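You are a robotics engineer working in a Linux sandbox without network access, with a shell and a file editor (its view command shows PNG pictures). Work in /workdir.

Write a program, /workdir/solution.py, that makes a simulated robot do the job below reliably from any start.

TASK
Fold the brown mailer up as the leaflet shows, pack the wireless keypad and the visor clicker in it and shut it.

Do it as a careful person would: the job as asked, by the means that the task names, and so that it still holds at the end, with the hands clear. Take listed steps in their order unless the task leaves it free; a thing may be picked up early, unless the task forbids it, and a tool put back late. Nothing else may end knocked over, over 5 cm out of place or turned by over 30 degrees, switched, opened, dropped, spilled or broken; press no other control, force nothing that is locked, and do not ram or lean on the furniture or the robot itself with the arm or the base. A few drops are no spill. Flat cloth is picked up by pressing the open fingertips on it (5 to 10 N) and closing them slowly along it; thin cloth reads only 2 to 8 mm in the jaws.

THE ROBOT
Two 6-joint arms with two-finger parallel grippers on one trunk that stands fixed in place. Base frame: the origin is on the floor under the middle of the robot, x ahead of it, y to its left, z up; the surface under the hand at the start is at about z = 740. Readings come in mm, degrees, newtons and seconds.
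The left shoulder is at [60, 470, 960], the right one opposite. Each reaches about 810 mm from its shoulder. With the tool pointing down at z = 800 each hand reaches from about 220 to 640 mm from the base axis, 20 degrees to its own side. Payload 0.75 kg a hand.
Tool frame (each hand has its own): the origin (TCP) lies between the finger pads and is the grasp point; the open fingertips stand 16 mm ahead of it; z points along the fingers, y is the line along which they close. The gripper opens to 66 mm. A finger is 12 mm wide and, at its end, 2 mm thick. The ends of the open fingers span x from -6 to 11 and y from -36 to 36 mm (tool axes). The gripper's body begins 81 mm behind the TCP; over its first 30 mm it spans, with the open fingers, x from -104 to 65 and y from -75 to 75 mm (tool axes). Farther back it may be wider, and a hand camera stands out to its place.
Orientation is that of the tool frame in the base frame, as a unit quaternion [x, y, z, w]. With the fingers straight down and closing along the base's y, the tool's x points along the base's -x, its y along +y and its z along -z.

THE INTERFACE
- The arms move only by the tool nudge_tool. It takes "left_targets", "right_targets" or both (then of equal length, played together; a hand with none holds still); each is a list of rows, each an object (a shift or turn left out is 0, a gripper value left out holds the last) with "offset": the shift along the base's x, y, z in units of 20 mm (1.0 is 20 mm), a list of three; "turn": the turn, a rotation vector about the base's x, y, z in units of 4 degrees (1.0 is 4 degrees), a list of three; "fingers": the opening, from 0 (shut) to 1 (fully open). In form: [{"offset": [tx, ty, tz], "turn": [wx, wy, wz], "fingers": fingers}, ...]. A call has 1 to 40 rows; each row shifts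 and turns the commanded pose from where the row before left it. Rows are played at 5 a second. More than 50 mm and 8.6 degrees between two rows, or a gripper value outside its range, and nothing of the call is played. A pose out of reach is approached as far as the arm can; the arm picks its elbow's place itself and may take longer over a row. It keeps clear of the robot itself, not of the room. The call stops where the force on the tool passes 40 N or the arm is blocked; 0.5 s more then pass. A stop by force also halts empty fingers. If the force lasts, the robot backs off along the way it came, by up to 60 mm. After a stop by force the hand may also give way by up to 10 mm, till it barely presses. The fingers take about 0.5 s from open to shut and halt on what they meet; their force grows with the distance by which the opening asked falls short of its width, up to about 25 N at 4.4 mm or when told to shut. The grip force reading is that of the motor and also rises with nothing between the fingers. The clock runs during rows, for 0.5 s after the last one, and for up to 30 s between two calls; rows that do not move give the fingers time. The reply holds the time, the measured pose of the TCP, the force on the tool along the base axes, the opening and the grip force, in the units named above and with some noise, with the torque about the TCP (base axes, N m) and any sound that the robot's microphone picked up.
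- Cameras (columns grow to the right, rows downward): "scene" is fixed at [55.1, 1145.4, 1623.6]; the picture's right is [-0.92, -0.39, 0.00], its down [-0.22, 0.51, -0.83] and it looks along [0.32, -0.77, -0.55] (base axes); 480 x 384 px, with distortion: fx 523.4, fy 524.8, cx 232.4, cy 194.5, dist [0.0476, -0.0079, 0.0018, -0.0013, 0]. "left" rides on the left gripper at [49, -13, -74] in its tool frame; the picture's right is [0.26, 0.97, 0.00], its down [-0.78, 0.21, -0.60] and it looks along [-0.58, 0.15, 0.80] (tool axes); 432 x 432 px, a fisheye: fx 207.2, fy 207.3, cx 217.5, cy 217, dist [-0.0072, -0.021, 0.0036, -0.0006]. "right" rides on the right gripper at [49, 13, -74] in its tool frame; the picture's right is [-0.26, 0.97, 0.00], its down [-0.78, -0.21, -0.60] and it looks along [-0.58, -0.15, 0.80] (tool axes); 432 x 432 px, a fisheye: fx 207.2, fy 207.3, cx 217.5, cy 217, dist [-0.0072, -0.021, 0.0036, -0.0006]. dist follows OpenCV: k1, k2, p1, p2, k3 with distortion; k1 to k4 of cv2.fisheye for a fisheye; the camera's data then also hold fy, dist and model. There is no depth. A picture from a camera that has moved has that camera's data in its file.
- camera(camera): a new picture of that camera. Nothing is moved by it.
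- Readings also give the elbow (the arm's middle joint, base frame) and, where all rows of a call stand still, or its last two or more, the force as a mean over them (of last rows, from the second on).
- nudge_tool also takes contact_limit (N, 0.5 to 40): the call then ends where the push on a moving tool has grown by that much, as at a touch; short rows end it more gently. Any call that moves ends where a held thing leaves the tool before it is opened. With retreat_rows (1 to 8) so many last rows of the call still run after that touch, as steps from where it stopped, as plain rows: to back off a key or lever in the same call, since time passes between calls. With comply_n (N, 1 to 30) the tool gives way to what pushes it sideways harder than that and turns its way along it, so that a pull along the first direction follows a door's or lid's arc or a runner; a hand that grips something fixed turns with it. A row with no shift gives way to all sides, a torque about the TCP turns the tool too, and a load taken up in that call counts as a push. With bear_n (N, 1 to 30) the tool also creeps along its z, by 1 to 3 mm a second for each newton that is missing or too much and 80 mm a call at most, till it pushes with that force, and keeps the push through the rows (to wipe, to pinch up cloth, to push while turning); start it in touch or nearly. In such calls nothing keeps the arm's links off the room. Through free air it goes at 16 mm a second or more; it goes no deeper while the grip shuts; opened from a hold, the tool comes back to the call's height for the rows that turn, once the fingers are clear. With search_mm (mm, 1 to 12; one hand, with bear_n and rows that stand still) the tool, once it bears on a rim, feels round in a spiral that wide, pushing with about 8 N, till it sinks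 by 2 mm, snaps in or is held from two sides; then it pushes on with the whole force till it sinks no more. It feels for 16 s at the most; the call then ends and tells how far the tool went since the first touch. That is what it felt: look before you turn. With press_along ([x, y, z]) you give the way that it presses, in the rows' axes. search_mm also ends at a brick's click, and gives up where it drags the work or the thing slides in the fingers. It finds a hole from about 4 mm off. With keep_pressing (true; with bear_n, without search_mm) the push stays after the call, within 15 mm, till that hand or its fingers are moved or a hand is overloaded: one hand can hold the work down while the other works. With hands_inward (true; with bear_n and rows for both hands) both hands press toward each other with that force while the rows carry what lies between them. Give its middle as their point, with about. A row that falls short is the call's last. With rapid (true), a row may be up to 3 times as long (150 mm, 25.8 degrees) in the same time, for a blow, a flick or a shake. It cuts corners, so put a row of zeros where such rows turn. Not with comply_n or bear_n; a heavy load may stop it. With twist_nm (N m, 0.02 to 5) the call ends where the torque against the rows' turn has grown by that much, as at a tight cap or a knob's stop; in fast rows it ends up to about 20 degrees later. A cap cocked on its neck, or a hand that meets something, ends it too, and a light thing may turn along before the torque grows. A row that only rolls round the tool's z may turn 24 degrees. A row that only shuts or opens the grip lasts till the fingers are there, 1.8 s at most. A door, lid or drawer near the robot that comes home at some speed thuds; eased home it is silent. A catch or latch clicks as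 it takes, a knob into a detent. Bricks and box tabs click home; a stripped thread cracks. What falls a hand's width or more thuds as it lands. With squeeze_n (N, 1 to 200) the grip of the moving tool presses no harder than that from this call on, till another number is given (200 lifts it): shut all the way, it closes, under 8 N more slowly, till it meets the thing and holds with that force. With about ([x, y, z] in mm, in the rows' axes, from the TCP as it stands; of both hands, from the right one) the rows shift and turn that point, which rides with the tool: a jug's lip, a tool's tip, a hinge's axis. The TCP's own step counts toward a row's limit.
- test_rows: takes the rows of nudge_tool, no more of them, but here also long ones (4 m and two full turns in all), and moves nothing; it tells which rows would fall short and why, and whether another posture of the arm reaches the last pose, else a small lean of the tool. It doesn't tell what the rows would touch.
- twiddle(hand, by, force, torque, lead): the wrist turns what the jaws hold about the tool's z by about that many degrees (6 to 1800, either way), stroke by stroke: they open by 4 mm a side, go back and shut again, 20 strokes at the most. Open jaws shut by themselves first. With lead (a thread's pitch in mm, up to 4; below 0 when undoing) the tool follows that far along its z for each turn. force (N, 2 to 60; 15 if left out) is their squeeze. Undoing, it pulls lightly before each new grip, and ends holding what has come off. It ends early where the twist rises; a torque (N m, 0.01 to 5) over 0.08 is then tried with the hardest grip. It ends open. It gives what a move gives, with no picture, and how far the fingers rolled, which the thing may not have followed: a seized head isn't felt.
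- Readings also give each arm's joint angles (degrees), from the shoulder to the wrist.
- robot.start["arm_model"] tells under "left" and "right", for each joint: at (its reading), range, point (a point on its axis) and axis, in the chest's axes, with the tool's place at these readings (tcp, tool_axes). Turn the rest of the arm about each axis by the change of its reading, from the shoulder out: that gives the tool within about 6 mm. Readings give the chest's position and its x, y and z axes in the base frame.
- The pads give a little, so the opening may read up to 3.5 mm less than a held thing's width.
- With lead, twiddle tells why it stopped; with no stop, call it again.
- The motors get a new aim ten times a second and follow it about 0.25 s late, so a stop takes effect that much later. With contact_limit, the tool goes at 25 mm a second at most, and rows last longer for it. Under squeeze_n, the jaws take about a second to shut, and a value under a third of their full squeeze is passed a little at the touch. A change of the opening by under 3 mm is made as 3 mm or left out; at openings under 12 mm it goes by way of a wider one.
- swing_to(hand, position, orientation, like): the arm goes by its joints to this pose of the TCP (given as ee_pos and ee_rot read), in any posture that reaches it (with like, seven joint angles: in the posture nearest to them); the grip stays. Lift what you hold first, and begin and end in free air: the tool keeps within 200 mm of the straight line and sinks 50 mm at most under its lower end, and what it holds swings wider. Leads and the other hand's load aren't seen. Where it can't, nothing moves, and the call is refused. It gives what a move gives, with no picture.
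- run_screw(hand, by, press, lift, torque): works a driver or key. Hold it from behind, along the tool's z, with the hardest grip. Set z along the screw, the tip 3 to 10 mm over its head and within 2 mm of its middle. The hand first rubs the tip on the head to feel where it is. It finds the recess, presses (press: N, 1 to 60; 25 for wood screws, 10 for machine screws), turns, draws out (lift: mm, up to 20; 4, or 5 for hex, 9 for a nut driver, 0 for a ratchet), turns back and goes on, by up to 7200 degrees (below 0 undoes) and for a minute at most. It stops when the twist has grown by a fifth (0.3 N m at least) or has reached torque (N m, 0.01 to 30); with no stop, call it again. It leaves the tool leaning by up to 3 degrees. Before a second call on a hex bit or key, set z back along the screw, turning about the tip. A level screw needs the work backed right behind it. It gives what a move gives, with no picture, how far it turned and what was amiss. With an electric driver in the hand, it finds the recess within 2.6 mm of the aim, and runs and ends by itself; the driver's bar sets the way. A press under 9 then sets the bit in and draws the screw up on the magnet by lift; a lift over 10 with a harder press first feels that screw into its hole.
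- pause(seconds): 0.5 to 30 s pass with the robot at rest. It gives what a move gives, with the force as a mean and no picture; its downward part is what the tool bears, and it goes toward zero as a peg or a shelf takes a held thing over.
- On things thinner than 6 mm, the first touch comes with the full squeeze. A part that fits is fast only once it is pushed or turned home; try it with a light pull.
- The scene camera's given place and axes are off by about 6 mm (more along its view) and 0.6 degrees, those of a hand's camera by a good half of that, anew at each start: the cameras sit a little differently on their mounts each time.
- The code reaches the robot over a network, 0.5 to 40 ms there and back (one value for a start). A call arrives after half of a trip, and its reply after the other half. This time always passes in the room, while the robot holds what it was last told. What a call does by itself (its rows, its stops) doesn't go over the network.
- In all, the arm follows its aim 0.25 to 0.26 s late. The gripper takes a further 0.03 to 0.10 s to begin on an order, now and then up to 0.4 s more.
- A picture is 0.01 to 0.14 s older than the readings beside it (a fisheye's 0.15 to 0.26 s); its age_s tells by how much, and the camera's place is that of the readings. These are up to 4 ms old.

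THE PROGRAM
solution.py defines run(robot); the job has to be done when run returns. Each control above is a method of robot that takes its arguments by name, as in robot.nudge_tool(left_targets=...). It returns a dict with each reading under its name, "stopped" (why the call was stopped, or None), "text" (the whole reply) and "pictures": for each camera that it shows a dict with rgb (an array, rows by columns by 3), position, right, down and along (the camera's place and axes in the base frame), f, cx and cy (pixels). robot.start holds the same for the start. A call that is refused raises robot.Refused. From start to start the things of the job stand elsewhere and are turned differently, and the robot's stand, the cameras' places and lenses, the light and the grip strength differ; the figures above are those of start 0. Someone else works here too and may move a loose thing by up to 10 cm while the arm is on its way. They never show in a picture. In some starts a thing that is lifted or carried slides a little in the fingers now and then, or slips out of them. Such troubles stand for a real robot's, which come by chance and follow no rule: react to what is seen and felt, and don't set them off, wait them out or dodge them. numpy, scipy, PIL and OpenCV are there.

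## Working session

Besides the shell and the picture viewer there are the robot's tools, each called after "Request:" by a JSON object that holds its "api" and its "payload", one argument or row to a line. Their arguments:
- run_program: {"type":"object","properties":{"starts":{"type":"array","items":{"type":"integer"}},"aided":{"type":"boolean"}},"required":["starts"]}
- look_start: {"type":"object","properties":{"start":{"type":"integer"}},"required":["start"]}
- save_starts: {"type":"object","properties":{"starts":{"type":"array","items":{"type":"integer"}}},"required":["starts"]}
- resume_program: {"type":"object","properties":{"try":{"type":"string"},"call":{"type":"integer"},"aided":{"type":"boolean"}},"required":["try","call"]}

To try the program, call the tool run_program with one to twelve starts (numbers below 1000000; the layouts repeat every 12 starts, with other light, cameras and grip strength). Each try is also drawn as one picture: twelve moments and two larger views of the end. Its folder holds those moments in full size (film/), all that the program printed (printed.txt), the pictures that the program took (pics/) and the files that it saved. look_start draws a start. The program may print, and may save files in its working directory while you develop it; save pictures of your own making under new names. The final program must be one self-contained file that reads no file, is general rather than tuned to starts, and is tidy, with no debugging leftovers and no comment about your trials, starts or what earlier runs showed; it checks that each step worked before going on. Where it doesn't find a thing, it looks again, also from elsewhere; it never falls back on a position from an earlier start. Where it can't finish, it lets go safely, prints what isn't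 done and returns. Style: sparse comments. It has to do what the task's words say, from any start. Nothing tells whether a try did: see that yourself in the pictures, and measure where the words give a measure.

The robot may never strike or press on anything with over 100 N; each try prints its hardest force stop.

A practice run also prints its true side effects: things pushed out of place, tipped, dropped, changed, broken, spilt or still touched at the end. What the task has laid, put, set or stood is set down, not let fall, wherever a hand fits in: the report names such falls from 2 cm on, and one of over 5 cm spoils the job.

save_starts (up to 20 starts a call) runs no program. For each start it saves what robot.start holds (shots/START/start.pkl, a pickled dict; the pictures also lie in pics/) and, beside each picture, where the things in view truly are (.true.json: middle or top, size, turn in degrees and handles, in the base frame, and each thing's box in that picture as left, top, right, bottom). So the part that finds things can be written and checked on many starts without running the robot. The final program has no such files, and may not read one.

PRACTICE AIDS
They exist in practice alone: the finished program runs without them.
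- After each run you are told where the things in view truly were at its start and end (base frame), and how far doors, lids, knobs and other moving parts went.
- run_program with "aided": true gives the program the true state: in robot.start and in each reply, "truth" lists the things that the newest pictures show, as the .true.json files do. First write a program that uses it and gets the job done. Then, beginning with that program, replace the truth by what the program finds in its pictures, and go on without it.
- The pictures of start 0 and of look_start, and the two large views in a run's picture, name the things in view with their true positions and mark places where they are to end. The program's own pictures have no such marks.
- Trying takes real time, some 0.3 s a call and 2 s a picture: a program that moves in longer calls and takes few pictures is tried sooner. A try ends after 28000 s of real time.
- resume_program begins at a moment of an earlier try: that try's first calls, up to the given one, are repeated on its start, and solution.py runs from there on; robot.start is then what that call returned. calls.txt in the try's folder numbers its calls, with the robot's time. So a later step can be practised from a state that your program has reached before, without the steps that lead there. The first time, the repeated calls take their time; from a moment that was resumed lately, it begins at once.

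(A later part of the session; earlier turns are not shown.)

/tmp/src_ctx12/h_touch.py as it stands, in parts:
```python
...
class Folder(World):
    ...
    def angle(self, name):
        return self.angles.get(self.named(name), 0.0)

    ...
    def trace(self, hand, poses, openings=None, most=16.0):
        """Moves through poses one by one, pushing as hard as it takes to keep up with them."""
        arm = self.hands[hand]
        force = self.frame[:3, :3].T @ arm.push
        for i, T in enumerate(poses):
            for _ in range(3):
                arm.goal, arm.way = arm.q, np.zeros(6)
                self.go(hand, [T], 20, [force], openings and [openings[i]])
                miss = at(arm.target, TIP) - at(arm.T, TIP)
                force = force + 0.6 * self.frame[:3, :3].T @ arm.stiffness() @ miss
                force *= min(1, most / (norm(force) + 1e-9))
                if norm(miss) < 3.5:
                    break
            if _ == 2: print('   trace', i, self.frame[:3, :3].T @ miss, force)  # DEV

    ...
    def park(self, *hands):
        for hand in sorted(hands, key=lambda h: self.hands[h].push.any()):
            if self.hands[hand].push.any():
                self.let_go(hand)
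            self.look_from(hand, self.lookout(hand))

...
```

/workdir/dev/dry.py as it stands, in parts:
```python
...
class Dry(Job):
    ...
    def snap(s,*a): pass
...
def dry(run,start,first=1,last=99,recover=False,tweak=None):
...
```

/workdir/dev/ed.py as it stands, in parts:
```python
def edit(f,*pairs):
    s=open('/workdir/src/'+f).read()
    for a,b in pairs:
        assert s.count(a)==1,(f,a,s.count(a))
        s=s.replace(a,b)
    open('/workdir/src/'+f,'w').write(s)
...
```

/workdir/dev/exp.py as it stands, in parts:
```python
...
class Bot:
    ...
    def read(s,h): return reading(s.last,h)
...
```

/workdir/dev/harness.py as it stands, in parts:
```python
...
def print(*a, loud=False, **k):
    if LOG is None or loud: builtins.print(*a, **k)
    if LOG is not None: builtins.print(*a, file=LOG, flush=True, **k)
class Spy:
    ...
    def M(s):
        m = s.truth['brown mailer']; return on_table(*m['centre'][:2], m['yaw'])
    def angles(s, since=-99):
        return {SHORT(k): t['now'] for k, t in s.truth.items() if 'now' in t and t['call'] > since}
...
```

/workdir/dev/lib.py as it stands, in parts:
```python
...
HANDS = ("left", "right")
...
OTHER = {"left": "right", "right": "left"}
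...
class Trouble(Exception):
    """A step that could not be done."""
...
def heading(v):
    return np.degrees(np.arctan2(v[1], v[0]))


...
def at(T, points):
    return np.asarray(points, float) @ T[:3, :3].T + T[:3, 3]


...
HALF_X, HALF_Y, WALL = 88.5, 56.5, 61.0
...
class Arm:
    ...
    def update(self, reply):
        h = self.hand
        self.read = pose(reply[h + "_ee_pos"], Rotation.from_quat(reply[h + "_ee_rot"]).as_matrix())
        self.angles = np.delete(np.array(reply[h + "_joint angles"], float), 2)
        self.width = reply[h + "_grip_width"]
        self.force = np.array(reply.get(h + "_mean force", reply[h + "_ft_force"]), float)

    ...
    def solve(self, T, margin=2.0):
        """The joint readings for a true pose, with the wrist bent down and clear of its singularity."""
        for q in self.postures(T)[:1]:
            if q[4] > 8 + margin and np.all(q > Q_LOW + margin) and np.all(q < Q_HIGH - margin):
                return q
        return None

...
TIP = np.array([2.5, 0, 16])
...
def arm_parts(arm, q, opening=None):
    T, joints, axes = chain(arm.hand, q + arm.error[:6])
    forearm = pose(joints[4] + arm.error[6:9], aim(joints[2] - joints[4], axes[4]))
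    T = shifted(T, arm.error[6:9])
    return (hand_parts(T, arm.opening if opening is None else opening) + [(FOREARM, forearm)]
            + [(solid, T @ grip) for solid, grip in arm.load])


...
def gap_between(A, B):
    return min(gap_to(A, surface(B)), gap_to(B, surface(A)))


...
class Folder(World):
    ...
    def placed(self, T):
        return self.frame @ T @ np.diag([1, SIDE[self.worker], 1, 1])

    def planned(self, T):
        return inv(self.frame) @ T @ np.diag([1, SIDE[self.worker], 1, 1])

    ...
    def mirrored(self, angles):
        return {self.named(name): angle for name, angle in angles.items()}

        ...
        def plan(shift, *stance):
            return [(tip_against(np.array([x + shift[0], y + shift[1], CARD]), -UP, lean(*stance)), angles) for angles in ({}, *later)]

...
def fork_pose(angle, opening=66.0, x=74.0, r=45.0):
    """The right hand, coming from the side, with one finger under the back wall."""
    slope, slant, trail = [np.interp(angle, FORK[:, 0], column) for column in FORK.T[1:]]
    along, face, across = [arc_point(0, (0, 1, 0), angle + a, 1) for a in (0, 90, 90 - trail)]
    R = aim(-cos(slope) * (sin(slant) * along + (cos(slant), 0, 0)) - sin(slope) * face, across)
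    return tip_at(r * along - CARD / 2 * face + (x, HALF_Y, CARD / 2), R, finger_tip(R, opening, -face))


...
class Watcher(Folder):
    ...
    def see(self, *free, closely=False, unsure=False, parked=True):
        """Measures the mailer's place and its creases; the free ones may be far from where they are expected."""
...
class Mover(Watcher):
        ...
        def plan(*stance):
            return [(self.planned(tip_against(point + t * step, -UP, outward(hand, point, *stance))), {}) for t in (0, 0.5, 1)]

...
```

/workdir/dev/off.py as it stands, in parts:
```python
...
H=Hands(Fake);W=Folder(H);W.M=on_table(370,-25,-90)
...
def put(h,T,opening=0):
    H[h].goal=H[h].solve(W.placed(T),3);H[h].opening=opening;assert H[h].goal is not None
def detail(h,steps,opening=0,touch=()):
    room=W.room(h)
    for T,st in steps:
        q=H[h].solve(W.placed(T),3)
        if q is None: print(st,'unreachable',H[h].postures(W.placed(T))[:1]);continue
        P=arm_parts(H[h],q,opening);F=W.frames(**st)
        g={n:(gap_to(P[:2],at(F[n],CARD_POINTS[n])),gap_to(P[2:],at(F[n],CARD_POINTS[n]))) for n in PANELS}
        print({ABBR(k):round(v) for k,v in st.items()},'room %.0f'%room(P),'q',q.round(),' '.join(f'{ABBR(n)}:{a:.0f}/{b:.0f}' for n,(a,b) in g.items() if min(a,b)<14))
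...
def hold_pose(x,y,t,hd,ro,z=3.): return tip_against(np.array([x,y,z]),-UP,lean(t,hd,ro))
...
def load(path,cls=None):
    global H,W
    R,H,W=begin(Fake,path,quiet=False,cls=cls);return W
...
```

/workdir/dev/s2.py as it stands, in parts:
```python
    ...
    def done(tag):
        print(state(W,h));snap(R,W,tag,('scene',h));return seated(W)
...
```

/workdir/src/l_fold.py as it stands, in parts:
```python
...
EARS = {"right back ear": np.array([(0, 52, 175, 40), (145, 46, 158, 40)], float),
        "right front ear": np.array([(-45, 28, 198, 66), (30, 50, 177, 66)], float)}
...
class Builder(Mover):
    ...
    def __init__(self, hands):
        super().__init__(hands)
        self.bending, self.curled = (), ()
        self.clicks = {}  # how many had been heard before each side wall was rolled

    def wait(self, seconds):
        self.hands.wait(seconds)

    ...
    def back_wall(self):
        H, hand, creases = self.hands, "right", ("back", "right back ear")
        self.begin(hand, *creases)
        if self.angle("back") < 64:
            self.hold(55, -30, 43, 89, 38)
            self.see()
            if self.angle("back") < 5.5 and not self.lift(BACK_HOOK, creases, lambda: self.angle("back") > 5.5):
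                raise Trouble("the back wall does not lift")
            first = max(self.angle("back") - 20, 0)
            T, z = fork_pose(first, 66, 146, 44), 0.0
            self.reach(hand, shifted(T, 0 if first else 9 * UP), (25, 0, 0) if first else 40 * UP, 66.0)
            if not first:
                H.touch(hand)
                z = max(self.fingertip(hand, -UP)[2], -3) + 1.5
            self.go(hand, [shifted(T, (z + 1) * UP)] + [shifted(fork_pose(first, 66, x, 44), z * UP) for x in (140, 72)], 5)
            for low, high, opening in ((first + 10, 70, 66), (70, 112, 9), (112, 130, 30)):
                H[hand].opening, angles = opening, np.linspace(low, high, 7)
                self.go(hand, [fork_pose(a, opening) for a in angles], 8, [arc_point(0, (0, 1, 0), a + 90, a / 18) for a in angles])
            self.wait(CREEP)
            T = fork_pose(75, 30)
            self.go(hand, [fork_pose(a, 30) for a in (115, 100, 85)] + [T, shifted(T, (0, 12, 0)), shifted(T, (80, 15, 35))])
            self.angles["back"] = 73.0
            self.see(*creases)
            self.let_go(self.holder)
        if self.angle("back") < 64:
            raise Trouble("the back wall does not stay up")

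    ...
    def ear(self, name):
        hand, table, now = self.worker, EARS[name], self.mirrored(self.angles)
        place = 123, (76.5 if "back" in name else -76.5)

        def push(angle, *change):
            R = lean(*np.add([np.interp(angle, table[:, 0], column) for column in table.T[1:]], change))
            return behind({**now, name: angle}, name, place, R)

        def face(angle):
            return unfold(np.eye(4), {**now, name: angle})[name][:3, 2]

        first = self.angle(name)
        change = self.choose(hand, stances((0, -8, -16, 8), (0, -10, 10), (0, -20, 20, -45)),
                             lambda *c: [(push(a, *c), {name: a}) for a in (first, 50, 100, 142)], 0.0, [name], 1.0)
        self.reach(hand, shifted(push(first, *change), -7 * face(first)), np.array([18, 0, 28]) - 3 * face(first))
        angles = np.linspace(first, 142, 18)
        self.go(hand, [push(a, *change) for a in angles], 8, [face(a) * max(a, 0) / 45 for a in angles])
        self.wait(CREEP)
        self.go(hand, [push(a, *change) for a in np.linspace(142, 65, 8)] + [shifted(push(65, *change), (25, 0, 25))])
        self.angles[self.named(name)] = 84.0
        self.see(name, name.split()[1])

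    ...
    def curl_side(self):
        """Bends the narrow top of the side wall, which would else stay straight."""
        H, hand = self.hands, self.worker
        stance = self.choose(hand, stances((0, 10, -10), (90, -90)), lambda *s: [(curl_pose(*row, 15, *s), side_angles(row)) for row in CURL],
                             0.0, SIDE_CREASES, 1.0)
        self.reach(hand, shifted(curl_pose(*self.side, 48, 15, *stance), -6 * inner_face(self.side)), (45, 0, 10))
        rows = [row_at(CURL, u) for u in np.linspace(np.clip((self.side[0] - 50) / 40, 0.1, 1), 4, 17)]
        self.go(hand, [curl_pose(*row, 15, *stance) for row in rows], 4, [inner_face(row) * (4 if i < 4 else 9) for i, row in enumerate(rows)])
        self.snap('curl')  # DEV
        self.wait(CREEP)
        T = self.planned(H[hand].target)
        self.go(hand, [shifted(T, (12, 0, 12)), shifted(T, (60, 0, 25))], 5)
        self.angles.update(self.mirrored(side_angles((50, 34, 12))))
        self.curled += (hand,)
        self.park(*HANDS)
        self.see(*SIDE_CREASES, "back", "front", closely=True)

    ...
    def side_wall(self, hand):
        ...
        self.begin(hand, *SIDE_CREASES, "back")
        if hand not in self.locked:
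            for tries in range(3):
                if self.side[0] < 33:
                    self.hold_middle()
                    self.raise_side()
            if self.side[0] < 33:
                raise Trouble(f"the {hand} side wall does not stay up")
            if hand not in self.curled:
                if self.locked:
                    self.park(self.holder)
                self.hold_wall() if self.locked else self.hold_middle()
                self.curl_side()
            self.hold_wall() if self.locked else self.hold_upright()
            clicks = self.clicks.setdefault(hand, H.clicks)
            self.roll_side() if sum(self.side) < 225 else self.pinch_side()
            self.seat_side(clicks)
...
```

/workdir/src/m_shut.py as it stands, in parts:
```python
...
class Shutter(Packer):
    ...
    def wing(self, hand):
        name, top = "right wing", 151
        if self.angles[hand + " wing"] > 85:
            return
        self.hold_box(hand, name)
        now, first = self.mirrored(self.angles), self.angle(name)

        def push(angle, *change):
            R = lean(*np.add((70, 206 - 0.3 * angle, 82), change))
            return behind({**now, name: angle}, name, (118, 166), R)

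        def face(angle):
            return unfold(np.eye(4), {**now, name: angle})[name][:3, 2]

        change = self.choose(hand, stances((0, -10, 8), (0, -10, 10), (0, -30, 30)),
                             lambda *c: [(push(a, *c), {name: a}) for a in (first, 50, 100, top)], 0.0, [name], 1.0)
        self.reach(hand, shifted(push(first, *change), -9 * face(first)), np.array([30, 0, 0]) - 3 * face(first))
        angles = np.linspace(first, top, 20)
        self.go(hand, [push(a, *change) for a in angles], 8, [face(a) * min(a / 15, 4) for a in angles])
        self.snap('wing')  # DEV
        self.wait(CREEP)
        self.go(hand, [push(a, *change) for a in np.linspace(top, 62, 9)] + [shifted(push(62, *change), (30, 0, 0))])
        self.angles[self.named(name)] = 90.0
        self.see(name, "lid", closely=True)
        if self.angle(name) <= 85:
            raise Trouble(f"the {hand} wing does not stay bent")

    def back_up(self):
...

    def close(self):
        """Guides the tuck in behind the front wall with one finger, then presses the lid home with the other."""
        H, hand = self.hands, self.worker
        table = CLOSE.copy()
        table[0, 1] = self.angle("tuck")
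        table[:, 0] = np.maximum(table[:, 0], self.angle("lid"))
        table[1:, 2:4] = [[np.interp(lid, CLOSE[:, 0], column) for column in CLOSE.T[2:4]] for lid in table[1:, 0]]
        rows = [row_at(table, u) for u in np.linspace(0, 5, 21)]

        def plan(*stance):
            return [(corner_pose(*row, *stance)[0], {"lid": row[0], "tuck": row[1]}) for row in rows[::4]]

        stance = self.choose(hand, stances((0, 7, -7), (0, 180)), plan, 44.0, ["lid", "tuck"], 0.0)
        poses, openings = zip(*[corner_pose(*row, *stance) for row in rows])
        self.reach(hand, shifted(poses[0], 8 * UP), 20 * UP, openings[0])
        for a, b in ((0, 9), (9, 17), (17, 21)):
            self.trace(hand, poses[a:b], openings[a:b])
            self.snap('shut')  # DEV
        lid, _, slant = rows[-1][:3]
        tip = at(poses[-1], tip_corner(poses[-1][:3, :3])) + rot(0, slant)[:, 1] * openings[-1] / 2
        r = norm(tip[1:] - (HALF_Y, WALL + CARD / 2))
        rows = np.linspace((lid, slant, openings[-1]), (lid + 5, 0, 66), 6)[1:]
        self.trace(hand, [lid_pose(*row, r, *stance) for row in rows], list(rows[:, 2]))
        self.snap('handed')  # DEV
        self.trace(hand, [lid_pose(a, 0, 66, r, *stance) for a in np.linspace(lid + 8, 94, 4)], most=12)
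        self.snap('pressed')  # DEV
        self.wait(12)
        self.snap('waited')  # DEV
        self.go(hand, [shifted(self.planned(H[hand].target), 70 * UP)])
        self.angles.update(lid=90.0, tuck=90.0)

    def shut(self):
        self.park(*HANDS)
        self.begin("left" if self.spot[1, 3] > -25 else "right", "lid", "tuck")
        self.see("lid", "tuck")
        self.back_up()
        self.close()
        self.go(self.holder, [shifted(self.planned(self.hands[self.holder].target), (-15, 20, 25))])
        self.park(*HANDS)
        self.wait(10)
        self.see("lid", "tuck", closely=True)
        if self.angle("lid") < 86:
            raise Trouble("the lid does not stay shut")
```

```bash
cd /workdir && cat > dev/ff.py <<'E'
import glob,re,sys,collections
D=collections.defaultdict(list)
for d in sorted(glob.glob('/workdir/runs/%s_start*'%sys.argv[1])):
    best={}
    for l in open(d+'/forces.txt'):
        m=re.findall(r'\] (\d+) w',l);site='>'.join(x for x in l.split()[-1].split('>') if x not in('send','play','run','f','attempt','ease','<listcomp>'))
        mov=l.split()[3]
        for h,f in zip('lr',m):
            k=(site,h,'mov' if h in mov and mov[0]!='[' else 'idle');best[k]=max(best.get(k,0),int(f))
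    for k,f in best.items(): D[k].append(f)
for k,v in sorted(D.items(),key=lambda t:-sorted(t[1])[-2:][0])[:int(sys.argv[2])]: print(*k,sorted(v)[::-1][:8])
E
python3 dev/ff.py 066 24; grep -h "40 N\|passes\|force" runs/066_start*/log.txt | cut -c1-170 | head -20
```

```text
trace>go l mov [41, 40, 38, 12, 12]
side_wall>seat_side>wait>wait r idle [39, 39, 37, 34, 30, 30, 30, 26]
trace>go r mov [40, 39]
shut>close>wait>wait r idle [39, 37, 2, 2, 2, 1, 1]
side_wall>seat_side>press r mov [37, 36, 34, 34, 32, 31, 30, 25]
shut>close>wait>wait l idle [40, 36, 13, 11, 9, 2, 2]
side_wall>seat_side>wait>wait l idle [37, 35, 16, 15, 13, 13, 12, 7]
front_wall>go r mov [35, 33, 33, 33, 33, 32, 32, 32]
side_wall>seat_side>press l mov [36, 33, 18, 16, 16, 14, 13]
move>follow r idle [33, 32, 31, 30, 30, 29, 29, 28]
look_from>travel r idle [32, 32, 31, 30, 30, 29, 29, 28]
park>look_from>grip r idle [32, 32, 31, 31, 30, 30, 29, 29]
park>let_go>press r idle [32, 32, 31, 30, 29, 29, 29, 28]
side_wall>park>look_from>travel>swing r idle [33, 32, 31, 30, 29, 29, 4, 3]
hold>bear>press l mov [33, 31, 26, 26, 26, 26, 26, 25]
side_wall>wait>wait r idle [32, 31, 30, 30, 29, 29, 28, 28]
hook>go r mov [31, 30, 30, 29, 29, 29, 29, 28]
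hold>bear>press r mov [31, 30, 30, 27, 26, 25, 25, 25]
side_wall>wait>wait l idle [31, 30, 30, 30, 30, 30, 29, 29]
move>follow l idle [30, 29, 29, 29, 27, 27, 27, 27]
reach>travel r idle [30, 29, 29, 29, 28, 27, 27, 27]
touch>follow r idle [30, 29, 29, 28, 27, 27, 27, 27]
reach>travel l idle [29, 29, 29, 28, 27, 27, 27, 27]
hook>go l mov [31, 29, 28, 28, 28, 28, 28, 28]
  [182] ODD stopped in row 4 (right hand): the force on the tool passed its limit at 40 N (the readings are from after the stop); the commanded pose is now the measured o
  [1579] ODD stopped (right hand): the force on the tool passed its limit at 40 N (the readings are from after the stop); the commanded pose is now the measured one
  [1713] ODD stopped in row 3 (left hand): the force on the tool passed its limit at 43 N (the readings are from after the stop); the commanded pose is now the measured o
  [786] ODD stopped in row 29 (left hand): the force on the tool passed its limit at 40 N (the readings are from after the stop); the commanded pose is now the measured o
  [259] ODD stopped in row 9 (left hand): the force on the tool passed its limit at 40 N (the readings are from after the stop); the commanded pose is now the measured on
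  [677] ODD stopped in row 30 (left hand): the force on the tool passed its limit at 40 N (the readings are from after the stop); the commanded pose is now the measured o
  [747] ODD stopped in row 27 (left hand): the force on the tool passed its limit at 40 N (the readings are from after the stop); the commanded pose is now the measured o
  [812] ODD stopped in row 27 (left hand): the force on the tool passed its limit at 40 N (the readings are from after the stop); the commanded pose is now the measured o
  [1297] ODD stopped in row 3 (left hand): the force on the tool passed its limit at 46 N (the readings are from after the stop); the commanded pose is now the measured o
  [1341] ODD stopped in row 3 (left hand): the force on the tool passed its limit at 54 N (the readings are from after the stop); the commanded pose is now the measured o
  [1473] ODD stopped in row 2 (left hand): the force on the tool passed its limit at 45 N (the readings are from after the stop); the commanded pose is now the measured o
```

```bash
cd /workdir && awk '$1>=168 && $1<=184' runs/066_start72/forces.txt | cut -c1-190; echo; awk '$1>=250 && $1<=261' runs/066_start79/forces.txt | cut -c1-190
```

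```text
168 277 nudge l [389.8 111.  759.1] F [-3.5  3.4 19.7] 20 w 0.0 | [ 424.2 -304.7 1009.3] F [ 2.   1.9 -1.6] 3 w 66.0 slide>bear>press>send>play
169 279 nudge r [389.8 111.  759. ] F [-3.2  3.8 21.5] 22 w 0.0 | [ 423.5 -304.8 1009.7] F [ 0.9 -0.1 -1.2] 2 w 0.0 bear>reach>grip>send>play
170 282 nudge r [389.8 111.  759. ] F [-2.5  4.7 22.3] 23 w 0.0 | [ 333.5 -134.   794.9] F [0.8 2.  1.8] 3 w 0.0 reach>travel>run>send>play
171 283 nudge r [389.8 111.  759. ] F [-3.1  5.2 22.9] 24 w 0.0 | [ 328.5 -132.1  762.2] F [-0.7 -0.1  3.9] 4 w 0.0 move>follow>run>send>play
172 284 nudge r [389.9 111.  759. ] F [-3.2  4.9 22.6] 23 w 0.0 | [ 329.4 -131.2  762.3] F [-1.7 -3.2 -1.9] 4 w 0.0 bear>reach>settle>send>play
173 285 nudge r [389.9 110.9 759. ] F [-3.6  3.4 21.9] 22 w 0.0 | [ 329.3 -129.1  764.9] F [ 2.   1.7 -4.5] 5 w 0.0 bear>reach>settle>send>play
174 286 nudge r [389.9 110.9 759. ] F [-2.9  4.  22.5] 23 w 0.0 | [ 330.4 -130.1  764.9] F [0.4 0.7 2.3] 2 w 0.0 bear>reach>settle>send>play
175 286 nudge r [389.9 110.9 759. ] F [-3.   4.9 22.5] 23 w 0.0 | [ 329.7 -130.1  763.7] F [-2.8 -1.8  2.2] 4 w 0.0 bear>reach>settle>send>play
176 287 nudge r [389.9 110.9 759. ] F [-2.5  3.6 22.4] 23 w 0.0 | [ 330.  -131.   763.5] F [0.8 0.5 0.6] 1 w 0.0 bear>reach>settle>send>play
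177 288 nudge r [389.9 110.9 759. ] F [-3.1  3.3 23. ] 23 w 0.0 | [ 330.4 -130.8  760.9] F [ 0.2 -1.2  2.5] 3 w 0.0 touch>follow>run>send>play
178 289 nudge r [389.9 110.9 759. ] F [-2.1  3.7 21. ] 21 w 0.0 | [ 330.7 -130.8  760.1] F [-3.  -3.8  7.3] 9 w 0.0 touch>follow>run>send>play
179 289 nudge r [389.9 110.9 759. ] F [-1.1  4.1 20.2] 21 w 0.0 | [ 330.8 -130.6  759.8] F [-4.8 -5.5 10.7] 13 w 0.0 touch>follow>run>send>play
180 290 nudge r [389.6 111.2 758.9] F [-0.7  3.  21.3] 22 w 0.0 | [ 331.  -130.1  759.6] F [-4.6 -6.2 12.8] 15 w 0.0 touch>follow>run>send>play
181 291 nudge r [389.6 111.2 758.9] F [-0.7  2.4 19.7] 20 w 0.0 | [ 330.8 -130.   759.5] F [-2.2 -1.1 23. ] 23 w 0.0 slide>bear>press>send>play
182 292 nudge lr [388.8 109.4 759.1] F [-2.1 -0.4  5.3] 6 w 0.0 | [ 346.8 -133.9  759.7] F [3.8 0.1 2.2] 4 w 0.0 make_room>slide>run>send>play

250 417 nudge r [350.  -76.7 756.2] F [-0.6 -3.7 22.1] 22 w 0.0 | [ 472.3 -170.   771.7] F [-4.  -0.9 -0.2] 4 w 66.0 back_wall>reach>settle>send>play
251 418 nudge r [350.  -76.7 756.2] F [-0.3 -3.6 23.3] 24 w 0.0 | [ 473.1 -169.8  769.6] F [-6.1 -1.8  3.5] 7 w 66.0 touch>follow>run>send>play
252 419 nudge r [350.  -76.7 756.2] F [-0.5 -3.3 23.5] 24 w 0.0 | [ 472.6 -170.   767.5] F [-5.6 -2.6  3.5] 7 w 66.0 touch>follow>run>send>play
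253 419 nudge r [350.  -76.7 756.2] F [-1.2 -4.3 22.8] 23 w 0.0 | [ 473.4 -169.8  765.9] F [-6.2 -2.7  5.6] 9 w 65.8 touch>follow>run>send>play
254 420 nudge r [350.1 -76.6 756.1] F [-1.4 -4.9 22.8] 23 w 0.0 | [ 474.4 -169.5  765.5] F [-7.8 -2.4  5.5] 10 w 65.3 touch>follow>run>send>play
255 421 nudge r [350.1 -76.6 756.1] F [-0.7 -3.3 22.8] 23 w 0.0 | [ 474.8 -169.3  765.5] F [-5.7 -2.7  7.7] 10 w 65.3 touch>follow>run>send>play
256 425 nudge r [350.1 -76.6 756.2] F [-0.7 -2.2 22.3] 22 w 0.0 | [478.  -98.9 766.3] F [-6.9 -6.6  5.4] 11 w 66.0 back_wall>go>run>send>play
257 429 nudge r [349.9 -76.4 756.3] F [ 0.5 -3.3 21.6] 22 w 0.0 | [ 414.4 -112.4  784.8] F [-1.4 -3.9  2.1] 5 w 66.0 back_wall>go>run>send>play
258 432 nudge r [349.8 -76.4 756.2] F [-1.2 -1.2 22.4] 22 w 0.0 | [ 406.  -110.8  779.5] F [10.8  2.3 -3.2] 11 w 9.8 back_wall>go>run>send>play
259 434 nudge r [350.7 -74.9 758.2] F [-1.1  1.5 -0.2] 2 w 0.0 | [ 384.8 -109.6  775.2] F [-1.9 -0.4  0.5] 2 w 30.0 back_wall>go>run>send>play
```

```bash
cd /workdir && grep -n -B12 -A14 "\[259\]" runs/066_start79/log.txt | cut -c1-180; for s in 72 73 74 75 76 77 78 80 81 82 83; do grep "back_wall>go" runs/066_start$s/forces.txt | sed -n 4p | cut -c1-120; done; cat > dev/t20.py <<'E'
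exec(open('/workdir/dev/off.py').read())
import glob
for s in (79,72,75,76):
    ms=sorted(int(f.split('/')[-1][:-4]) for f in glob.glob(f'/workdir/runs/066_start{s}/m/*.pkl'))
    for n in ms:
        W=load(f'/workdir/runs/066_start{s}/m/{n}.pkl');H=W.hands
        if 5.5<W.angles.get('back',0)<40 and H['left'].holding: break
    print(s,n,W.M[:2,3],heading(W.M[:,0]))
    detail('right',[(fork_pose(a,o),{'back':a}) for a,o in ((112,9),(121,30),(130,30))],30)
    detail('left',[(W.planned(H['left'].target),{'back':a,'lid':l}) for a,l in ((130,0),(130,10))],0)
E
timeout 100 python3 dev/t20.py | grep -v workdir
```

```text
20-item clicker [ 437.5  255.2 -121. ] [0.95, 0.72]
21-item keypad [ 545.9 -305.6  149.8] [0.87, 0.45]
22-slide [-125.    0.    3.] [125.   0.   3.] (0, 0)
23-  slid [array([ 0.2, -1. , -0.4]), array([-1.4, -0.2,  0. ])]
24-blank [386.6 -25.1] -91.1 scene 291 0.95
25-item clicker [ 437.4  255.4 -120.7] [0.95, 0.71]
26-item keypad [ 545.8 -305.5  149.8] [0.86, 0.47]
27-[213] make_room: box=388,-26,-91 Ltop=1 Rtop=1 | saw  0.78  
28-MARK 1 call 213 t 368 cpu 39
29-[227] back_wall: box=389,-27,-91 | saw  0.69  
30-  hook z 1.3 in -1.6 up -1.8 6.0
31-[243] lift: box=388,-27,-92 back=7 lid=-2 Rwing=-1 | saw back=7 Rbe=-2 0.67  
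32:  [259] ODD stopped in row 9 (left hand): the force on the tool passed its limit at 40 N (the readings are from after the stop); the commanded pose is now the measured one
33-Trying to raise the back wall: a hand is blocked
34-   ^ at 259 ['back_wall', 'go', 'run', 'send', 'play', 'lose_track']
35-[262] failed: box=370,-23,-98 back=88 front=1 lid=0 Rbe=6 Rwing=0 | r tip [72.2 20.8 38.2] aim [72.2 20.8 38.2] F [ 0.5 -1.9  0.5] w 30.0
36-[271] recover: box=349,-39,-111 back=66 Rwing=1 | saw back=66 Rbe=4 0.68  
37-Trying to raise the back wall: the right hand finds no free way
38-   ^ at 274 ['recover', 'park', 'look_from', 'travel']
39-[277] failed: box=348,-39,-112 back=65 | r tip [79.8 86.6 60.1] aim [79.  86.9 61.6] F [-2.   1.4 -4. ] w 29.6
40-[283] recover: box=348,-44,-115 back=59 Ltop=0 lid=1 Rwing=2 | saw back=60 Rbe=3 0.74  
41-[293] recover: box=347,-44,-115 | saw back=57 Rbe=5 0.79  
42-slide [-125.    0.    3.] [ 70. -10.   3.] (0, 0)
43-  slid [array([-0.4,  4.7, -0.6]), array([ 0.7,  1.1, -0.1])]
44-[330] move_to: box=387,-19,-94 back=51 Ltop=1 lid=0 Rwing=1 | saw  0.81  
45-[344] back_wall:  | saw  0.72  
46-[364] back_wall: back=76 Lbe=-1 Rbe=5 Rwing=0 | saw back=77 Rbe=9 0.65  
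292 426 nudge r [345.7 -75.  756.9] F [-1.9 -0.1 24. ] 24 w 0.0 | [362.9 -97.8 776.5] F [10.7  4.3 -2.9] 12 w 30.8 back_
557 716 nudge r [355.2 -88.9 762.3] F [-1.8 -2.8 22.6] 23 w 0.0 | [ 410.2 -132.4  787.4] F [ 9.9  1.3 -1.2] 10 w 31.3 ba
274 427 nudge r [350.1 -88.9 761.5] F [-2.7  3.5 20.9] 21 w 0.0 | [ 399.6 -113.8  780.1] F [ 7.5  1.2 -0.4] 8 w 30.3 bac
248 368 nudge r [340.2 -45.7 763.4] F [-2.7  1.  24.9] 25 w 0.0 | [384.6 -85.2 785.3] F [11.2  5.7 -2.9] 13 w 30.7 back_
241 382 nudge r [346.3 -75.9 760.7] F [-3.6  2.2 17.3] 18 w 0.0 | [ 407.1 -107.9  783.5] F [15.4  3.  -5.7] 17 w 10.3 ba
234 378 nudge r [342.2 -83.9 757.5] F [-3.7 -0.3 23.9] 24 w 0.0 | [ 385.9 -107.5  778.5] F [11.2  5.3  0.7] 12 w 30.6 ba
237 371 nudge r [335.2 -89.5 759.5] F [-3.  -1.2 24.6] 25 w 0.0 | [ 398.7 -113.6  794.5] F [9.3 3.4 0.9] 10 w 30.8 back_
236 379 nudge r [334.6 -79.3 759. ] F [-2.9 -1.6 23.4] 24 w 0.0 | [ 412.  -104.4  791.7] F [ 8.2  3.3 -2.1] 9 w 30.8 bac
199 334 nudge r [341.  -76.7 755.4] F [-5.   3.1 24.1] 25 w 0.0 | [ 408.5 -116.8  789.6] F [10.2  4.7 -3.3] 12 w 29.2 ba
296 433 nudge r [362.1 -78.3 757.5] F [-2.7 -0.9 24.9] 25 w 0.0 | [ 398.7 -123.5  774.7] F [10.2  4.8 -0.6] 11 w 31.0 ba
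236 388 nudge r [336.6 -84.3 760. ] F [-1.4 -4.3 20.9] 21 w 0.0 | [ 386.6 -109.2  783.1] F [ 8.8  2.4 -0.9] 9 w 31.6 bac
79 243 [386.7 -26.9] -91.80391951528414
{'back': 112} room 21 q [  28.   43.  109.  100.   53. -165.] back:11/30 Rbe:12/30 Rwing:9/15
{'back': 121} room 10 q [  30.   41.  114.  106.   49. -167.] back:1/30 lid:8/30 Rbe:1/30 Rwing:8/11
{'back': 130} room 1 q [  33.   39.  118.  113.   45. -169.] back:0/30 lid:9/30 Rbe:0/30 Rwing:2/8
{'back': 130, 'lid': 0} room 14 q [ 74.  64.  51. -47.  60.  57.] floor:4/30 front:10/30 lid:23/6 tuck:30/6
{'back': 130, 'lid': 10} room 14 q [ 74.  64.  51. -47.  60.  57.] floor:4/30 front:10/30 lid:14/-7 tuck:19/-8 Rwing:26/14
72 277 [383.2 -26. ] -93.03424854005283
{'back': 112} room 21 q [  29.   43.  110.  101.   54. -163.] back:11/30 Rbe:12/30 Rwing:10/14
{'back': 121} room 10 q [  32.   41.  115.  108.   51. -165.] back:1/30 lid:8/30 Rbe:1/30 Rwing:8/11
{'back': 130} room -0 q [  35.   39.  118.  115.   47. -167.] back:0/30 lid:9/30 Rbe:1/30 Rwing:3/7
{'back': 130, 'lid': 0} room 14 q [ 74.  63.  53. -49.  60.  60.] floor:3/30 front:11/30 lid:22/5 tuck:30/5
{'back': 130, 'lid': 10} room 14 q [ 74.  63.  53. -49.  60.  60.] floor:3/30 front:11/30 lid:12/-8 tuck:19/-7 Rwing:25/13
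75 234 [377.  -1.] -93.29406722110645
{'back': 112} room 21 q [  31.   43.  109.  111.   52. -165.] back:11/30 Rbe:12/30 Rwing:8/15
{'back': 121} room 10 q [  34.   40.  114.  118.   49. -167.] back:1/30 lid:8/30 Rbe:1/30 Rwing:7/11
{'back': 130} room 2 q [  36.   39.  117.  125.   45. -169.] back:0/30 lid:9/30 Rbe:0/30 Rwing:1/9
{'back': 130, 'lid': 0} room 11 q [ 75.  57.  67. -55.  56.  67.] floor:4/30 front:9/30 lid:23/7 tuck:30/6
{'back': 130, 'lid': 10} room 11 q [ 75.  57.  67. -55.  56.  67.] floor:4/30 front:9/30 lid:14/-6 tuck:19/-8
76 223 [386.5 -23.2] -92.26440739380176
{'back': 112} room 21 q [  28.   43.  109.  102.   55. -166.] back:11/30 Rbe:12/30 Rwing:8/15
{'back': 121} room 10 q [  31.   41.  114.  109.   51. -168.] back:1/30 lid:8/30 Rbe:1/30 Rwing:8/11
{'back': 130} room 0 q [  33.   39.  117.  115.   47. -170.] back:0/30 lid:9/30 Rbe:1/30 Rwing:1/8
{'back': 130, 'lid': 0} room 14 q [ 75.  64.  53. -50.  60.  58.] floor:3/30 front:10/30 lid:22/6 tuck:30/5
{'back': 130, 'lid': 10} room 14 q [ 75.  64.  53. -50.  60.  58.] floor:3/30 front:10/30 lid:13/-8 tuck:19/-7 Rwing:25/13
```

```bash
cd /workdir && cat > dev/t20.py <<'E'
exec(open('/workdir/dev/off.py').read())
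W=load(f'/workdir/runs/066_start79/m/243.pkl');H=W.hands
def pairs(T,o):
    A=arm_parts(H['right'],H['right'].solve(W.placed(T)),o);B=arm_parts(H['left'],H['left'].goal,0)
    return sorted((round(gap_between([a],[b])),i,j) for i,a in enumerate(A) for j,b in enumerate(B))[:3]
for hold in ((55,-30,43,89,38),(48,-30,43,89,38),(55,-38,43,89,38),(55,-30,48,89,38),(48,-36,46,85,38),(50,-36,45,89,38)):
    put('left',hold_pose(*hold));print(hold,[pairs(fork_pose(a,o),o) for a,o in ((130,30),(127,30),(130,20))]);detail('left',[(hold_pose(*hold),{'back':130})])
E
timeout 100 python3 dev/t20.py | grep -v workdir
```

```text
(55, -30, 43, 89, 38) [[(2, 5, 5), (30, 0, 0), (30, 0, 1)], [(4, 5, 5), (30, 0, 0), (30, 0, 1)], [(6, 5, 5), (30, 0, 0), (30, 0, 1)]]
{'back': 130} room 14 q [ 74.  64.  52. -47.  60.  56.] floor:4/30 front:9/30 lid:24/8 tuck:30/8
(48, -30, 43, 89, 38) [[(6, 5, 5), (30, 0, 0), (30, 0, 1)], [(9, 5, 5), (30, 0, 0), (30, 0, 1)], [(7, 5, 5), (30, 0, 0), (30, 0, 1)]]
{'back': 130} room 14 q [ 74.  62.  55. -48.  58.  58.] floor:4/30 front:9/30 lid:25/7 tuck:30/3
(55, -38, 43, 89, 38) [[(8, 5, 5), (30, 0, 0), (30, 0, 1)], [(11, 5, 5), (30, 0, 0), (30, 0, 1)], [(12, 5, 5), (30, 0, 0), (30, 0, 1)]]
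{'back': 130} room 14 q [ 75.  63.  53. -47.  60.  58.] floor:4/30 front:7/30 lid:30/12 tuck:30/12
(55, -30, 48, 89, 38) [[(14, 5, 5), (30, 0, 0), (30, 0, 1)], [(17, 5, 5), (30, 0, 0), (30, 0, 1)], [(18, 5, 5), (30, 0, 0), (30, 0, 1)]]
{'back': 130} room 2 q [ 75.  65.  53. -53.  60.  62.] floor:4/30 front:8/26 lid:30/13
(48, -36, 46, 85, 38) [[(18, 5, 5), (30, 0, 0), (30, 0, 1)], [(21, 5, 5), (30, 0, 0), (30, 0, 1)], [(22, 5, 5), (30, 0, 0), (30, 0, 1)]]
{'back': 130} room 6 q [ 75.  60.  62. -54.  54.  62.] floor:3/30 front:7/30 lid:30/12 tuck:30/9
(50, -36, 45, 89, 38) [[(12, 5, 5), (30, 0, 0), (30, 0, 1)], [(15, 5, 5), (30, 0, 0), (30, 0, 1)], [(16, 5, 5), (30, 0, 0), (30, 0, 1)]]
{'back': 130} room 9 q [ 75.  63.  56. -50.  59.  61.] floor:3/30 front:7/30 lid:30/12 tuck:30/10
```

```bash
cd /workdir && cat > /tmp/e.py <<'E'
exec(open('dev/ed.py').read())
edit('l_fold.py',('self.hold(55, -30, 43, 89, 38)','self.hold(53, -33, 45, 89, 38)'),
('self.see(name, name.split()[1])','self.see(*EARS, name.split()[1])'),
('self.bending, self.curled = (), ()','self.bending, self.done = (), set()'),
('self.curled += (hand,)','self.done.add(hand + " top")'),
('if hand not in self.curled:','if hand + " top" not in self.done:'))
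edit('h_touch.py',('''            if _ == 2: print(''','''            if norm(miss) > 14:
                raise Trouble(f"the {hand} hand is held back")
            if _ == 2: print('''))
edit('m_shut.py',
('''        if self.angles[hand + " wing"] > 85:
            return
''','''        if hand + " wing" in self.done:
            return
'''),
('''        if self.angle(name) <= 85:
            raise Trouble(f"the {hand} wing does not stay bent")
''','''        if self.angle(name) < 84:
            raise Trouble(f"the {hand} wing does not stay bent")
        self.done.add(hand + " wing")
'''),
('''        for a, b in ((0, 9), (9, 17), (17, 21)):
            self.trace(hand, poses[a:b], openings[a:b])
            self.snap('shut')  # DEV
''','''        self.trace(hand, poses[:15], openings[:15])
        self.check_wings(*rows[14][:2])
        self.trace(hand, poses[15:], openings[15:])
        self.snap('shut')  # DEV
'''),
('''        self.snap('pressed')  # DEV
        self.wait(12)
        self.snap('waited')  # DEV
''','''        self.snap('pressed')  # DEV
        if at(self.planned(H[hand].T), TIP)[2] > WALL + 8:
            raise Trouble("the lid does not go down")
        self.wait(12)
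'''),
('''    def close(self):''','''    def check_wings(self, lid, tuck):
        """A wing that lands on its wall keeps the lid from following the hand; both are then bent anew."""
        M = self.M
        self.angles.update(lid=lid, tuck=tuck)
        self.see("lid", "tuck", parked=False)
        if self.angle("lid") < lid - 13:
            self.done -= {"left wing", "right wing"}
            raise Trouble("a wing catches on its wall")
        self.M = M

    def close(self):'''),
('''    def shut(self):
        self.park(*HANDS)
''','''    def shut(self):
        for hand in HANDS:
            self.wing(hand)
        self.park(*HANDS)
'''),
('''        self.see("lid", "tuck", closely=True)
        if self.angle("lid") < 86:''','''        self.see("lid", "tuck", closely=True, unsure=True)
        if self.angle("lid") < 78:'''))
E
python3 /tmp/e.py; grep -n "curled" src/*; python3 dev/mk.py dev/x.py; cat dev/dry.py; timeout 500 python3 dev/dry.py 66 72,74,83 2>&1 | cut -c1-200 | tail -40
```

```text
# dry run with perfect kinematics: python3 dev/dry.py RUN START [first last] [-r]
import sys;sys.path.insert(0,'/workdir/dev')
exec(open('/workdir/dev/lib.py').read());exec(open('/workdir/dev/harness.py').read())
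import glob
class Bot:
    Refused=type('Refused',(Exception,),{})
    def __init__(s,C): s.T={h:forward(h,PARK) for h in HANDS};s.w={h:66. for h in HANDS};s.t=0;s.n=0;s.pics=0;s.thick=0;s.start=s.reply()
    def reply(s):
        r={'time':s.t,'text':'','stopped':None};s.n+=1
        for h in HANDS:
            q=postures(h,s.T[h])
            if not q: builtins.print('   !! commanded out of reach',h,s.T[h][:3,3]);q=[s.q[h]]
            s.__dict__.setdefault('q',{})[h]=q[0]
            r.update({h+'_ee_pos':s.T[h][:3,3],h+'_ee_rot':Rotation.from_matrix(s.T[h][:3,:3]).as_quat(),h+'_joint angles':np.insert(q[0],2,0),h+'_grip_width':max(s.w[h],s.thick),h+'_ft_force':[0,0,0]})
        return r
    def nudge_tool(s,**k):
        for h in HANDS:
            for row in k.get(h+'_targets',[]):
                assert norm(row.get('offset',0))*20<=50 and norm(row.get('turn',0))*4<=8.6 and 0<=row.get('fingers',0)<=1,row
                s.T[h]=pose(s.T[h][:3,3]+20*np.array(row.get('offset',(0,0,0))),turn(4*np.array(row.get('turn',(0,0,0))))@s.T[h][:3,:3]);s.w[h]=66*row.get('fingers',s.w[h]/66)
        s.t+=.5+.2*max(len(k.get(h+'_targets',[])) for h in HANDS);return s.reply()
    def swing_to(s,hand,position,orientation,like): s.T[hand]=pose(position,Rotation.from_quat(orientation).as_matrix());return s.reply()
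    def pause(s,seconds): s.t+=seconds;return s.reply()
Arm.lead=lambda s,q,way: forward(s.hand,q)
Hands.touch=lambda s,*a,**k: True
_grip=Hands.grip
def grip(s,hand,o,**k):
    c=sys._getframe(1).f_code.co_name;loc=sys._getframe(1).f_locals;w=_grip(s,hand,o,**k)
    if o==0 and c in('pick','carry'): s[hand].width=w=ITEMS[loc['name']][0][0]-1.5
    if o==0 and c=='move_to': w=9
    if c=='seat_side': s.clicks+=2
    return w
Hands.grip=grip
_move=Hands.move
def move(s,hand,*a,**k):
    w=s[hand].width;_move(s,hand,*a,**k)
    if sys._getframe(1).f_code.co_name=='pick': s[hand].width=w
Hands.move=move
def look(s,c): s.robot.pics+=1;return None
Hands.look=look
weigh=lambda *a: None
fit_mailer=lambda views,priors,spread: (priors[0],.8)
def find_item(name,views,around=None,radius=150,raised=0.):
    if raised:
        x,y=W.fake.setdefault(name,[(PACKING[name][0],8),(PACKING[name][0],-25)] if name=='clicker' else [(6,20),(6,27)]).pop(0) if W.fake.get(name,1) else (6,27)
        return np.r_[at(W.M,(x,y,0))[:2],0]
    T=W.obstacles[name][1];return np.r_[T[:2,3],heading(T[:,0])]
class Dry(Job):
    fake={}
    def snap(s,*a): pass
    def failed(s,e): print('   ^',[f.name for f in traceback.extract_tb(e.__traceback__)][1:])
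    def see_blank(s): s.hands.robot.pics+=4
    def hook(s,crease,way,*a):
        super().hook(crease,way,*a);s.angles[s.named({(0,1):'back',(0,-1):'front',(1,0):'right outer'}[tuple(way[:2])])]={1:8,-1:25,0:20}[way[1]]
def dry(run,start,first=1,last=99,recover=False,tweak=None):
    global W,H,R
    f=min(glob.glob(f'/workdir/runs/{run:03d}_start{start}/m/*.pkl'),key=lambda f:int(f.split('/')[-1][:-4]));C=pickle.load(open(f,'rb'))
    R=Bot(C);H=Hands(R);W=Dry(H);W.fake={};W.M,W.table=C['world']['M'],C['world']['table'];W.obstacles={k:(BLOCKS.get(k,ROUND_LEAFLET),T) for k,T in C['obstacles'].items()}
    for g in sorted(glob.glob(os.path.dirname(f)+'/*.pkl'),key=lambda f:int(f.split('/')[-1][:-4]))[1:3]:
        for k,T in pickle.load(open(g,'rb'))['obstacles'].items(): W.obstacles.setdefault(k,(BLOCKS.get(k),T))
    for h in HANDS: H[h].error=C['arms'][h]['error'];H[h].goal=H[h].q
    for k,step in enumerate(W.steps()):
        if first<=k<=last:
            if tweak: tweak(k)
            t=time.process_time();ok=W.attempt(*step);print(f'-- {k} {step[0]} ok={ok} t={R.t:.0f} calls={R.n} pics={R.pics} cpu={time.process_time()-t:.1f}')
            if not ok: break
            if recover: W.recover()
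if __name__=='__main__':
    for st in sys.argv[2].split(','): print('=====',st);dry(int(sys.argv[1]),st,recover='-r' in sys.argv)
  hook z 7.0 in -2.0 up -2.0 6.0
-- 7 roll the left side wall in ok=True t=749 calls=313 pics=75 cpu=2.3
-- 8 bring the box near ok=True t=776 calls=325 pics=77 cpu=0.3
draw clicker [-103.9   60.     0. ]
  packed clicker -29.999999999999996 8.0
  packed clicker -30.0 -25.0
-- 9 pack the clicker ok=True t=843 calls=361 pics=86 cpu=1.0
  packed keypad 6.000000000000007 20.0
  packed keypad 6.000000000000007 27.0
-- 10 pack the keypad ok=True t=902 calls=390 pics=95 cpu=0.5
-- 11 fold the left wing ok=True t=957 calls=408 pics=100 cpu=0.9
  choose left ((6, -3), 30, 4, 193) 3.7
  tuck grip 0.0
-- 12 fold the tuck ok=True t=1018 calls=432 pics=104 cpu=1.3
-- 13 fold the right wing ok=True t=1053 calls=444 pics=107 cpu=0.5
  choose left (-45, 63, -18, 45) 2.8
-- 14 shut the lid ok=True t=1153 calls=500 pics=114 cpu=6.4
===== 83
spot [378. -22.] -89.0
aside keypad (554, -236, 0) (0, 0, 0)
slide [-112.   85.    3.] [112.  85.   3.] (0, 0)
  slid [array([-0.,  0., -0.]), array([-0., -0., -0.])]
-- 1 bring the mailer within reach ok=True t=72 calls=41 pics=21 cpu=6.0
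  hook z 7.0 in -2.0 up -2.0 6.0
-- 2 raise the back wall ok=True t=140 calls=67 pics=27 cpu=0.8
  hook z 7.0 in -2.0 up -2.0 6.0
-- 3 raise the front wall ok=True t=226 calls=98 pics=35 cpu=1.7
Trying to turn the left ears in: the left hand has no room
   ^ ['ears', 'ear', 'choose']
Trying to turn the left ears in: the left hand has no room
   ^ ['ears', 'ear', 'choose']
Trying to turn the left ears in: the left hand has no room
   ^ ['ears', 'ear', 'choose']
Trying to turn the left ears in: the left hand has no room
   ^ ['ears', 'ear', 'choose']
Trying to turn the left ears in: the left hand has no room
   ^ ['ears', 'ear', 'choose']
Trying to turn the left ears in: the left hand has no room
   ^ ['ears', 'ear', 'choose']
-- 4 turn the left ears in ok=False t=358 calls=163 pics=72 cpu=5.9
```

```bash
cd /workdir && cat > dev/t21.py <<'E'
src=open('/workdir/dev/dry.py').read().split("if __name__")[0];exec(src)
exec('def detail'+open('/workdir/dev/off.py').read().split('def detail')[1].split('def rank')[0])
_c=Dry.choose
def choose(s,hand,options,plan,*a,**k):
    try: return _c(s,hand,options,plan,*a,**k)
    except Trouble:
        print(s.M[:2,3],heading(s.M[:,0]),{k:v for k,v in s.angles.items() if v})
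        for o in options[:3]: print(o);detail(hand,[(T,s.mirrored(x)) for T,x in plan(*o)],*a[:1])
        here=s.planned(H[OTHER[hand]].target);print(at(here,TIP));sys.exit()
Dry.choose=choose
dry(int(sys.argv[1]),sys.argv[2])
E
timeout 200 python3 dev/t21.py 66 83 | tail -22 | cut -c1-200; grep -n "choose" runs/066_start83/log.txt | head
```

```text
-- 1 bring the mailer within reach ok=True t=72 calls=41 pics=21 cpu=6.4
  hook z 7.0 in -2.0 up -2.0 6.0
-- 2 raise the back wall ok=True t=140 calls=67 pics=27 cpu=0.8
  hook z 7.0 in -2.0 up -2.0 6.0
-- 3 raise the front wall ok=True t=226 calls=98 pics=35 cpu=1.7
[378. -22.] -89.0 {'front': np.float64(95.0), 'back': np.float64(73.0), 'left front ear': np.float64(-40.0), 'right front ear': np.float64(-40.0)}
(0, 0, 0)
{'Lbe': 0} room -29 q [ 28.  45.  99.  88.  42. -92.] Lbe:1/30
{'Lbe': 50} room 10 q [ 35.  38. 111. 102.  34. -98.] Lbe:2/30
{'Lbe': 100} room 30 q [ 41.  36. 110. 111.  25. -96.] Lbe:4/30
{'Lbe': 142} room 30 q [ 45.  39. 104. 111.  18. -89.] Lbe:3/30 Lwing:25/10
(-8, 0, 0)
{'Lbe': 0} room -25 q [ 30.  43.  97.  73.  36. -76.] Lbe:-0/30
{'Lbe': 50} room 13 q [ 37.  36. 107.  83.  27. -77.] Lbe:1/30
{'Lbe': 100} room 30 q [ 43.  35. 106.  80.  19. -65.] Lbe:4/30
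{'Lbe': 142} room 30 q [ 46.  38.  99.  63.  15. -41.] lid:24/13 tuck:30/12 Lbe:3/30 Lwing:24/10
(0, -10, 0)
{'Lbe': 0} room -25 q [ 30.  43. 104. 103.  35. -98.] Lbe:0/30
{'Lbe': 50} room 24 q [  38.   36.  115.  122.   29. -108.] Lbe:2/30
{'Lbe': 100} room 30 q [  45.   35.  113.  136.   20. -111.] Lbe:3/30
{'Lbe': 142} room 30 q [  49.   38.  106.  145.   13. -113.] Lfe:29/9 Lbe:3/30
[-18.  -15.   10.3]
39:  choose left (-16, -10, -45) -4.3
76:  choose left (10, 90) 18.4
78:  choose left (10, 90) 18.1
135:  choose right ((-13, -8), -1, 90, 180) 5.1
137:  choose left (-10, -10, -30) 7.1
141:  choose left ((13, -8), 25, 14, 193) -1.3
165:  choose left (-7, 0) -1.0
174:  choose left (-7, 0) -0.8
182:  choose right (0, 12) -0.0
185:  choose left (-7, 0) -0.9
```

```bash
cd /workdir && grep -n "LEAFLET" src/i_find.py | head -8; sed -i 's/^        here=s.planned.*/        print(at(inv(s.M),s.obstacles["leaflet"][1][:3,3]));room=s.room(hand);r=sorted([(round(s.rate(hand,plan(*o),a[0],a[1],room),1),o) for o in product((0,-8,-16,-24,-32,8),(0,-10,-20,-30,10,20),(0,-20,-45,-70,-100,-130,20,50))])[::-1];print(r[:24]);sys.exit()/' dev/t21.py; timeout 200 python3 dev/t21.py 66 83 | tail -2 | cut -c1-900
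```

```text
8:LEAFLET = Solid((0, -210, 210, -97, 97), (265, -210, 210, -3, 3), step=20.0)
9:ROUND_LEAFLET = Solid((0, -218, 218, -105, 105), (273, -218, 218, -9, 9), step=20.0)
84:        out = (np.abs(window @ rot(2, yaw))[..., :2] - LEAFLET.high[:2]).max(-1)
101:        view.evidence[(hidden > 0) & ((brown > 0) | (solid is not ROUND_LEAFLET))] = 0
[-430.8  189.5    0. ]
[(np.float64(-2.5), (-24, -10, -45)), (np.float64(-3.6), (-24, -10, -100)), (np.float64(-3.8), (-24, -30, -100)), (np.float64(-4.4), (-24, -30, -70)), (np.float64(-4.5), (-24, -20, -45)), (np.float64(-4.6), (-24, -20, -70)), (np.float64(-5.8), (-24, 0, -100)), (np.float64(-6.3), (-24, 10, -100)), (np.float64(-6.7), (-16, -20, -70)), (np.float64(-6.8), (-24, -20, -100)), (np.float64(-6.9), (-24, 0, -45)), (np.float64(-7.0), (-24, -30, -45)), (np.float64(-7.0), (-32, 0, -100)), (np.float64(-7.4), (-24, -10, -70)), (np.float64(-7.4), (-32, -10, -100)), (np.float64(-8.3), (-24, -20, 20)), (np.float64(-8.4), (-16, -10, -45)), (np.float64(-8.4), (-32, -20, -100)), (np.float64(-8.4), (-32, -30, -100)), (np.float64(-8.5), (-24, 0, -70)), (np.float64(-8.8), (-16, 0, -45)), (np.float64(-9.6), (-16, 20, -100)), (np.float64(-9.6), (-16, 10, -100)), (np.float64(-9.6), (-24, 10, -20))]
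```

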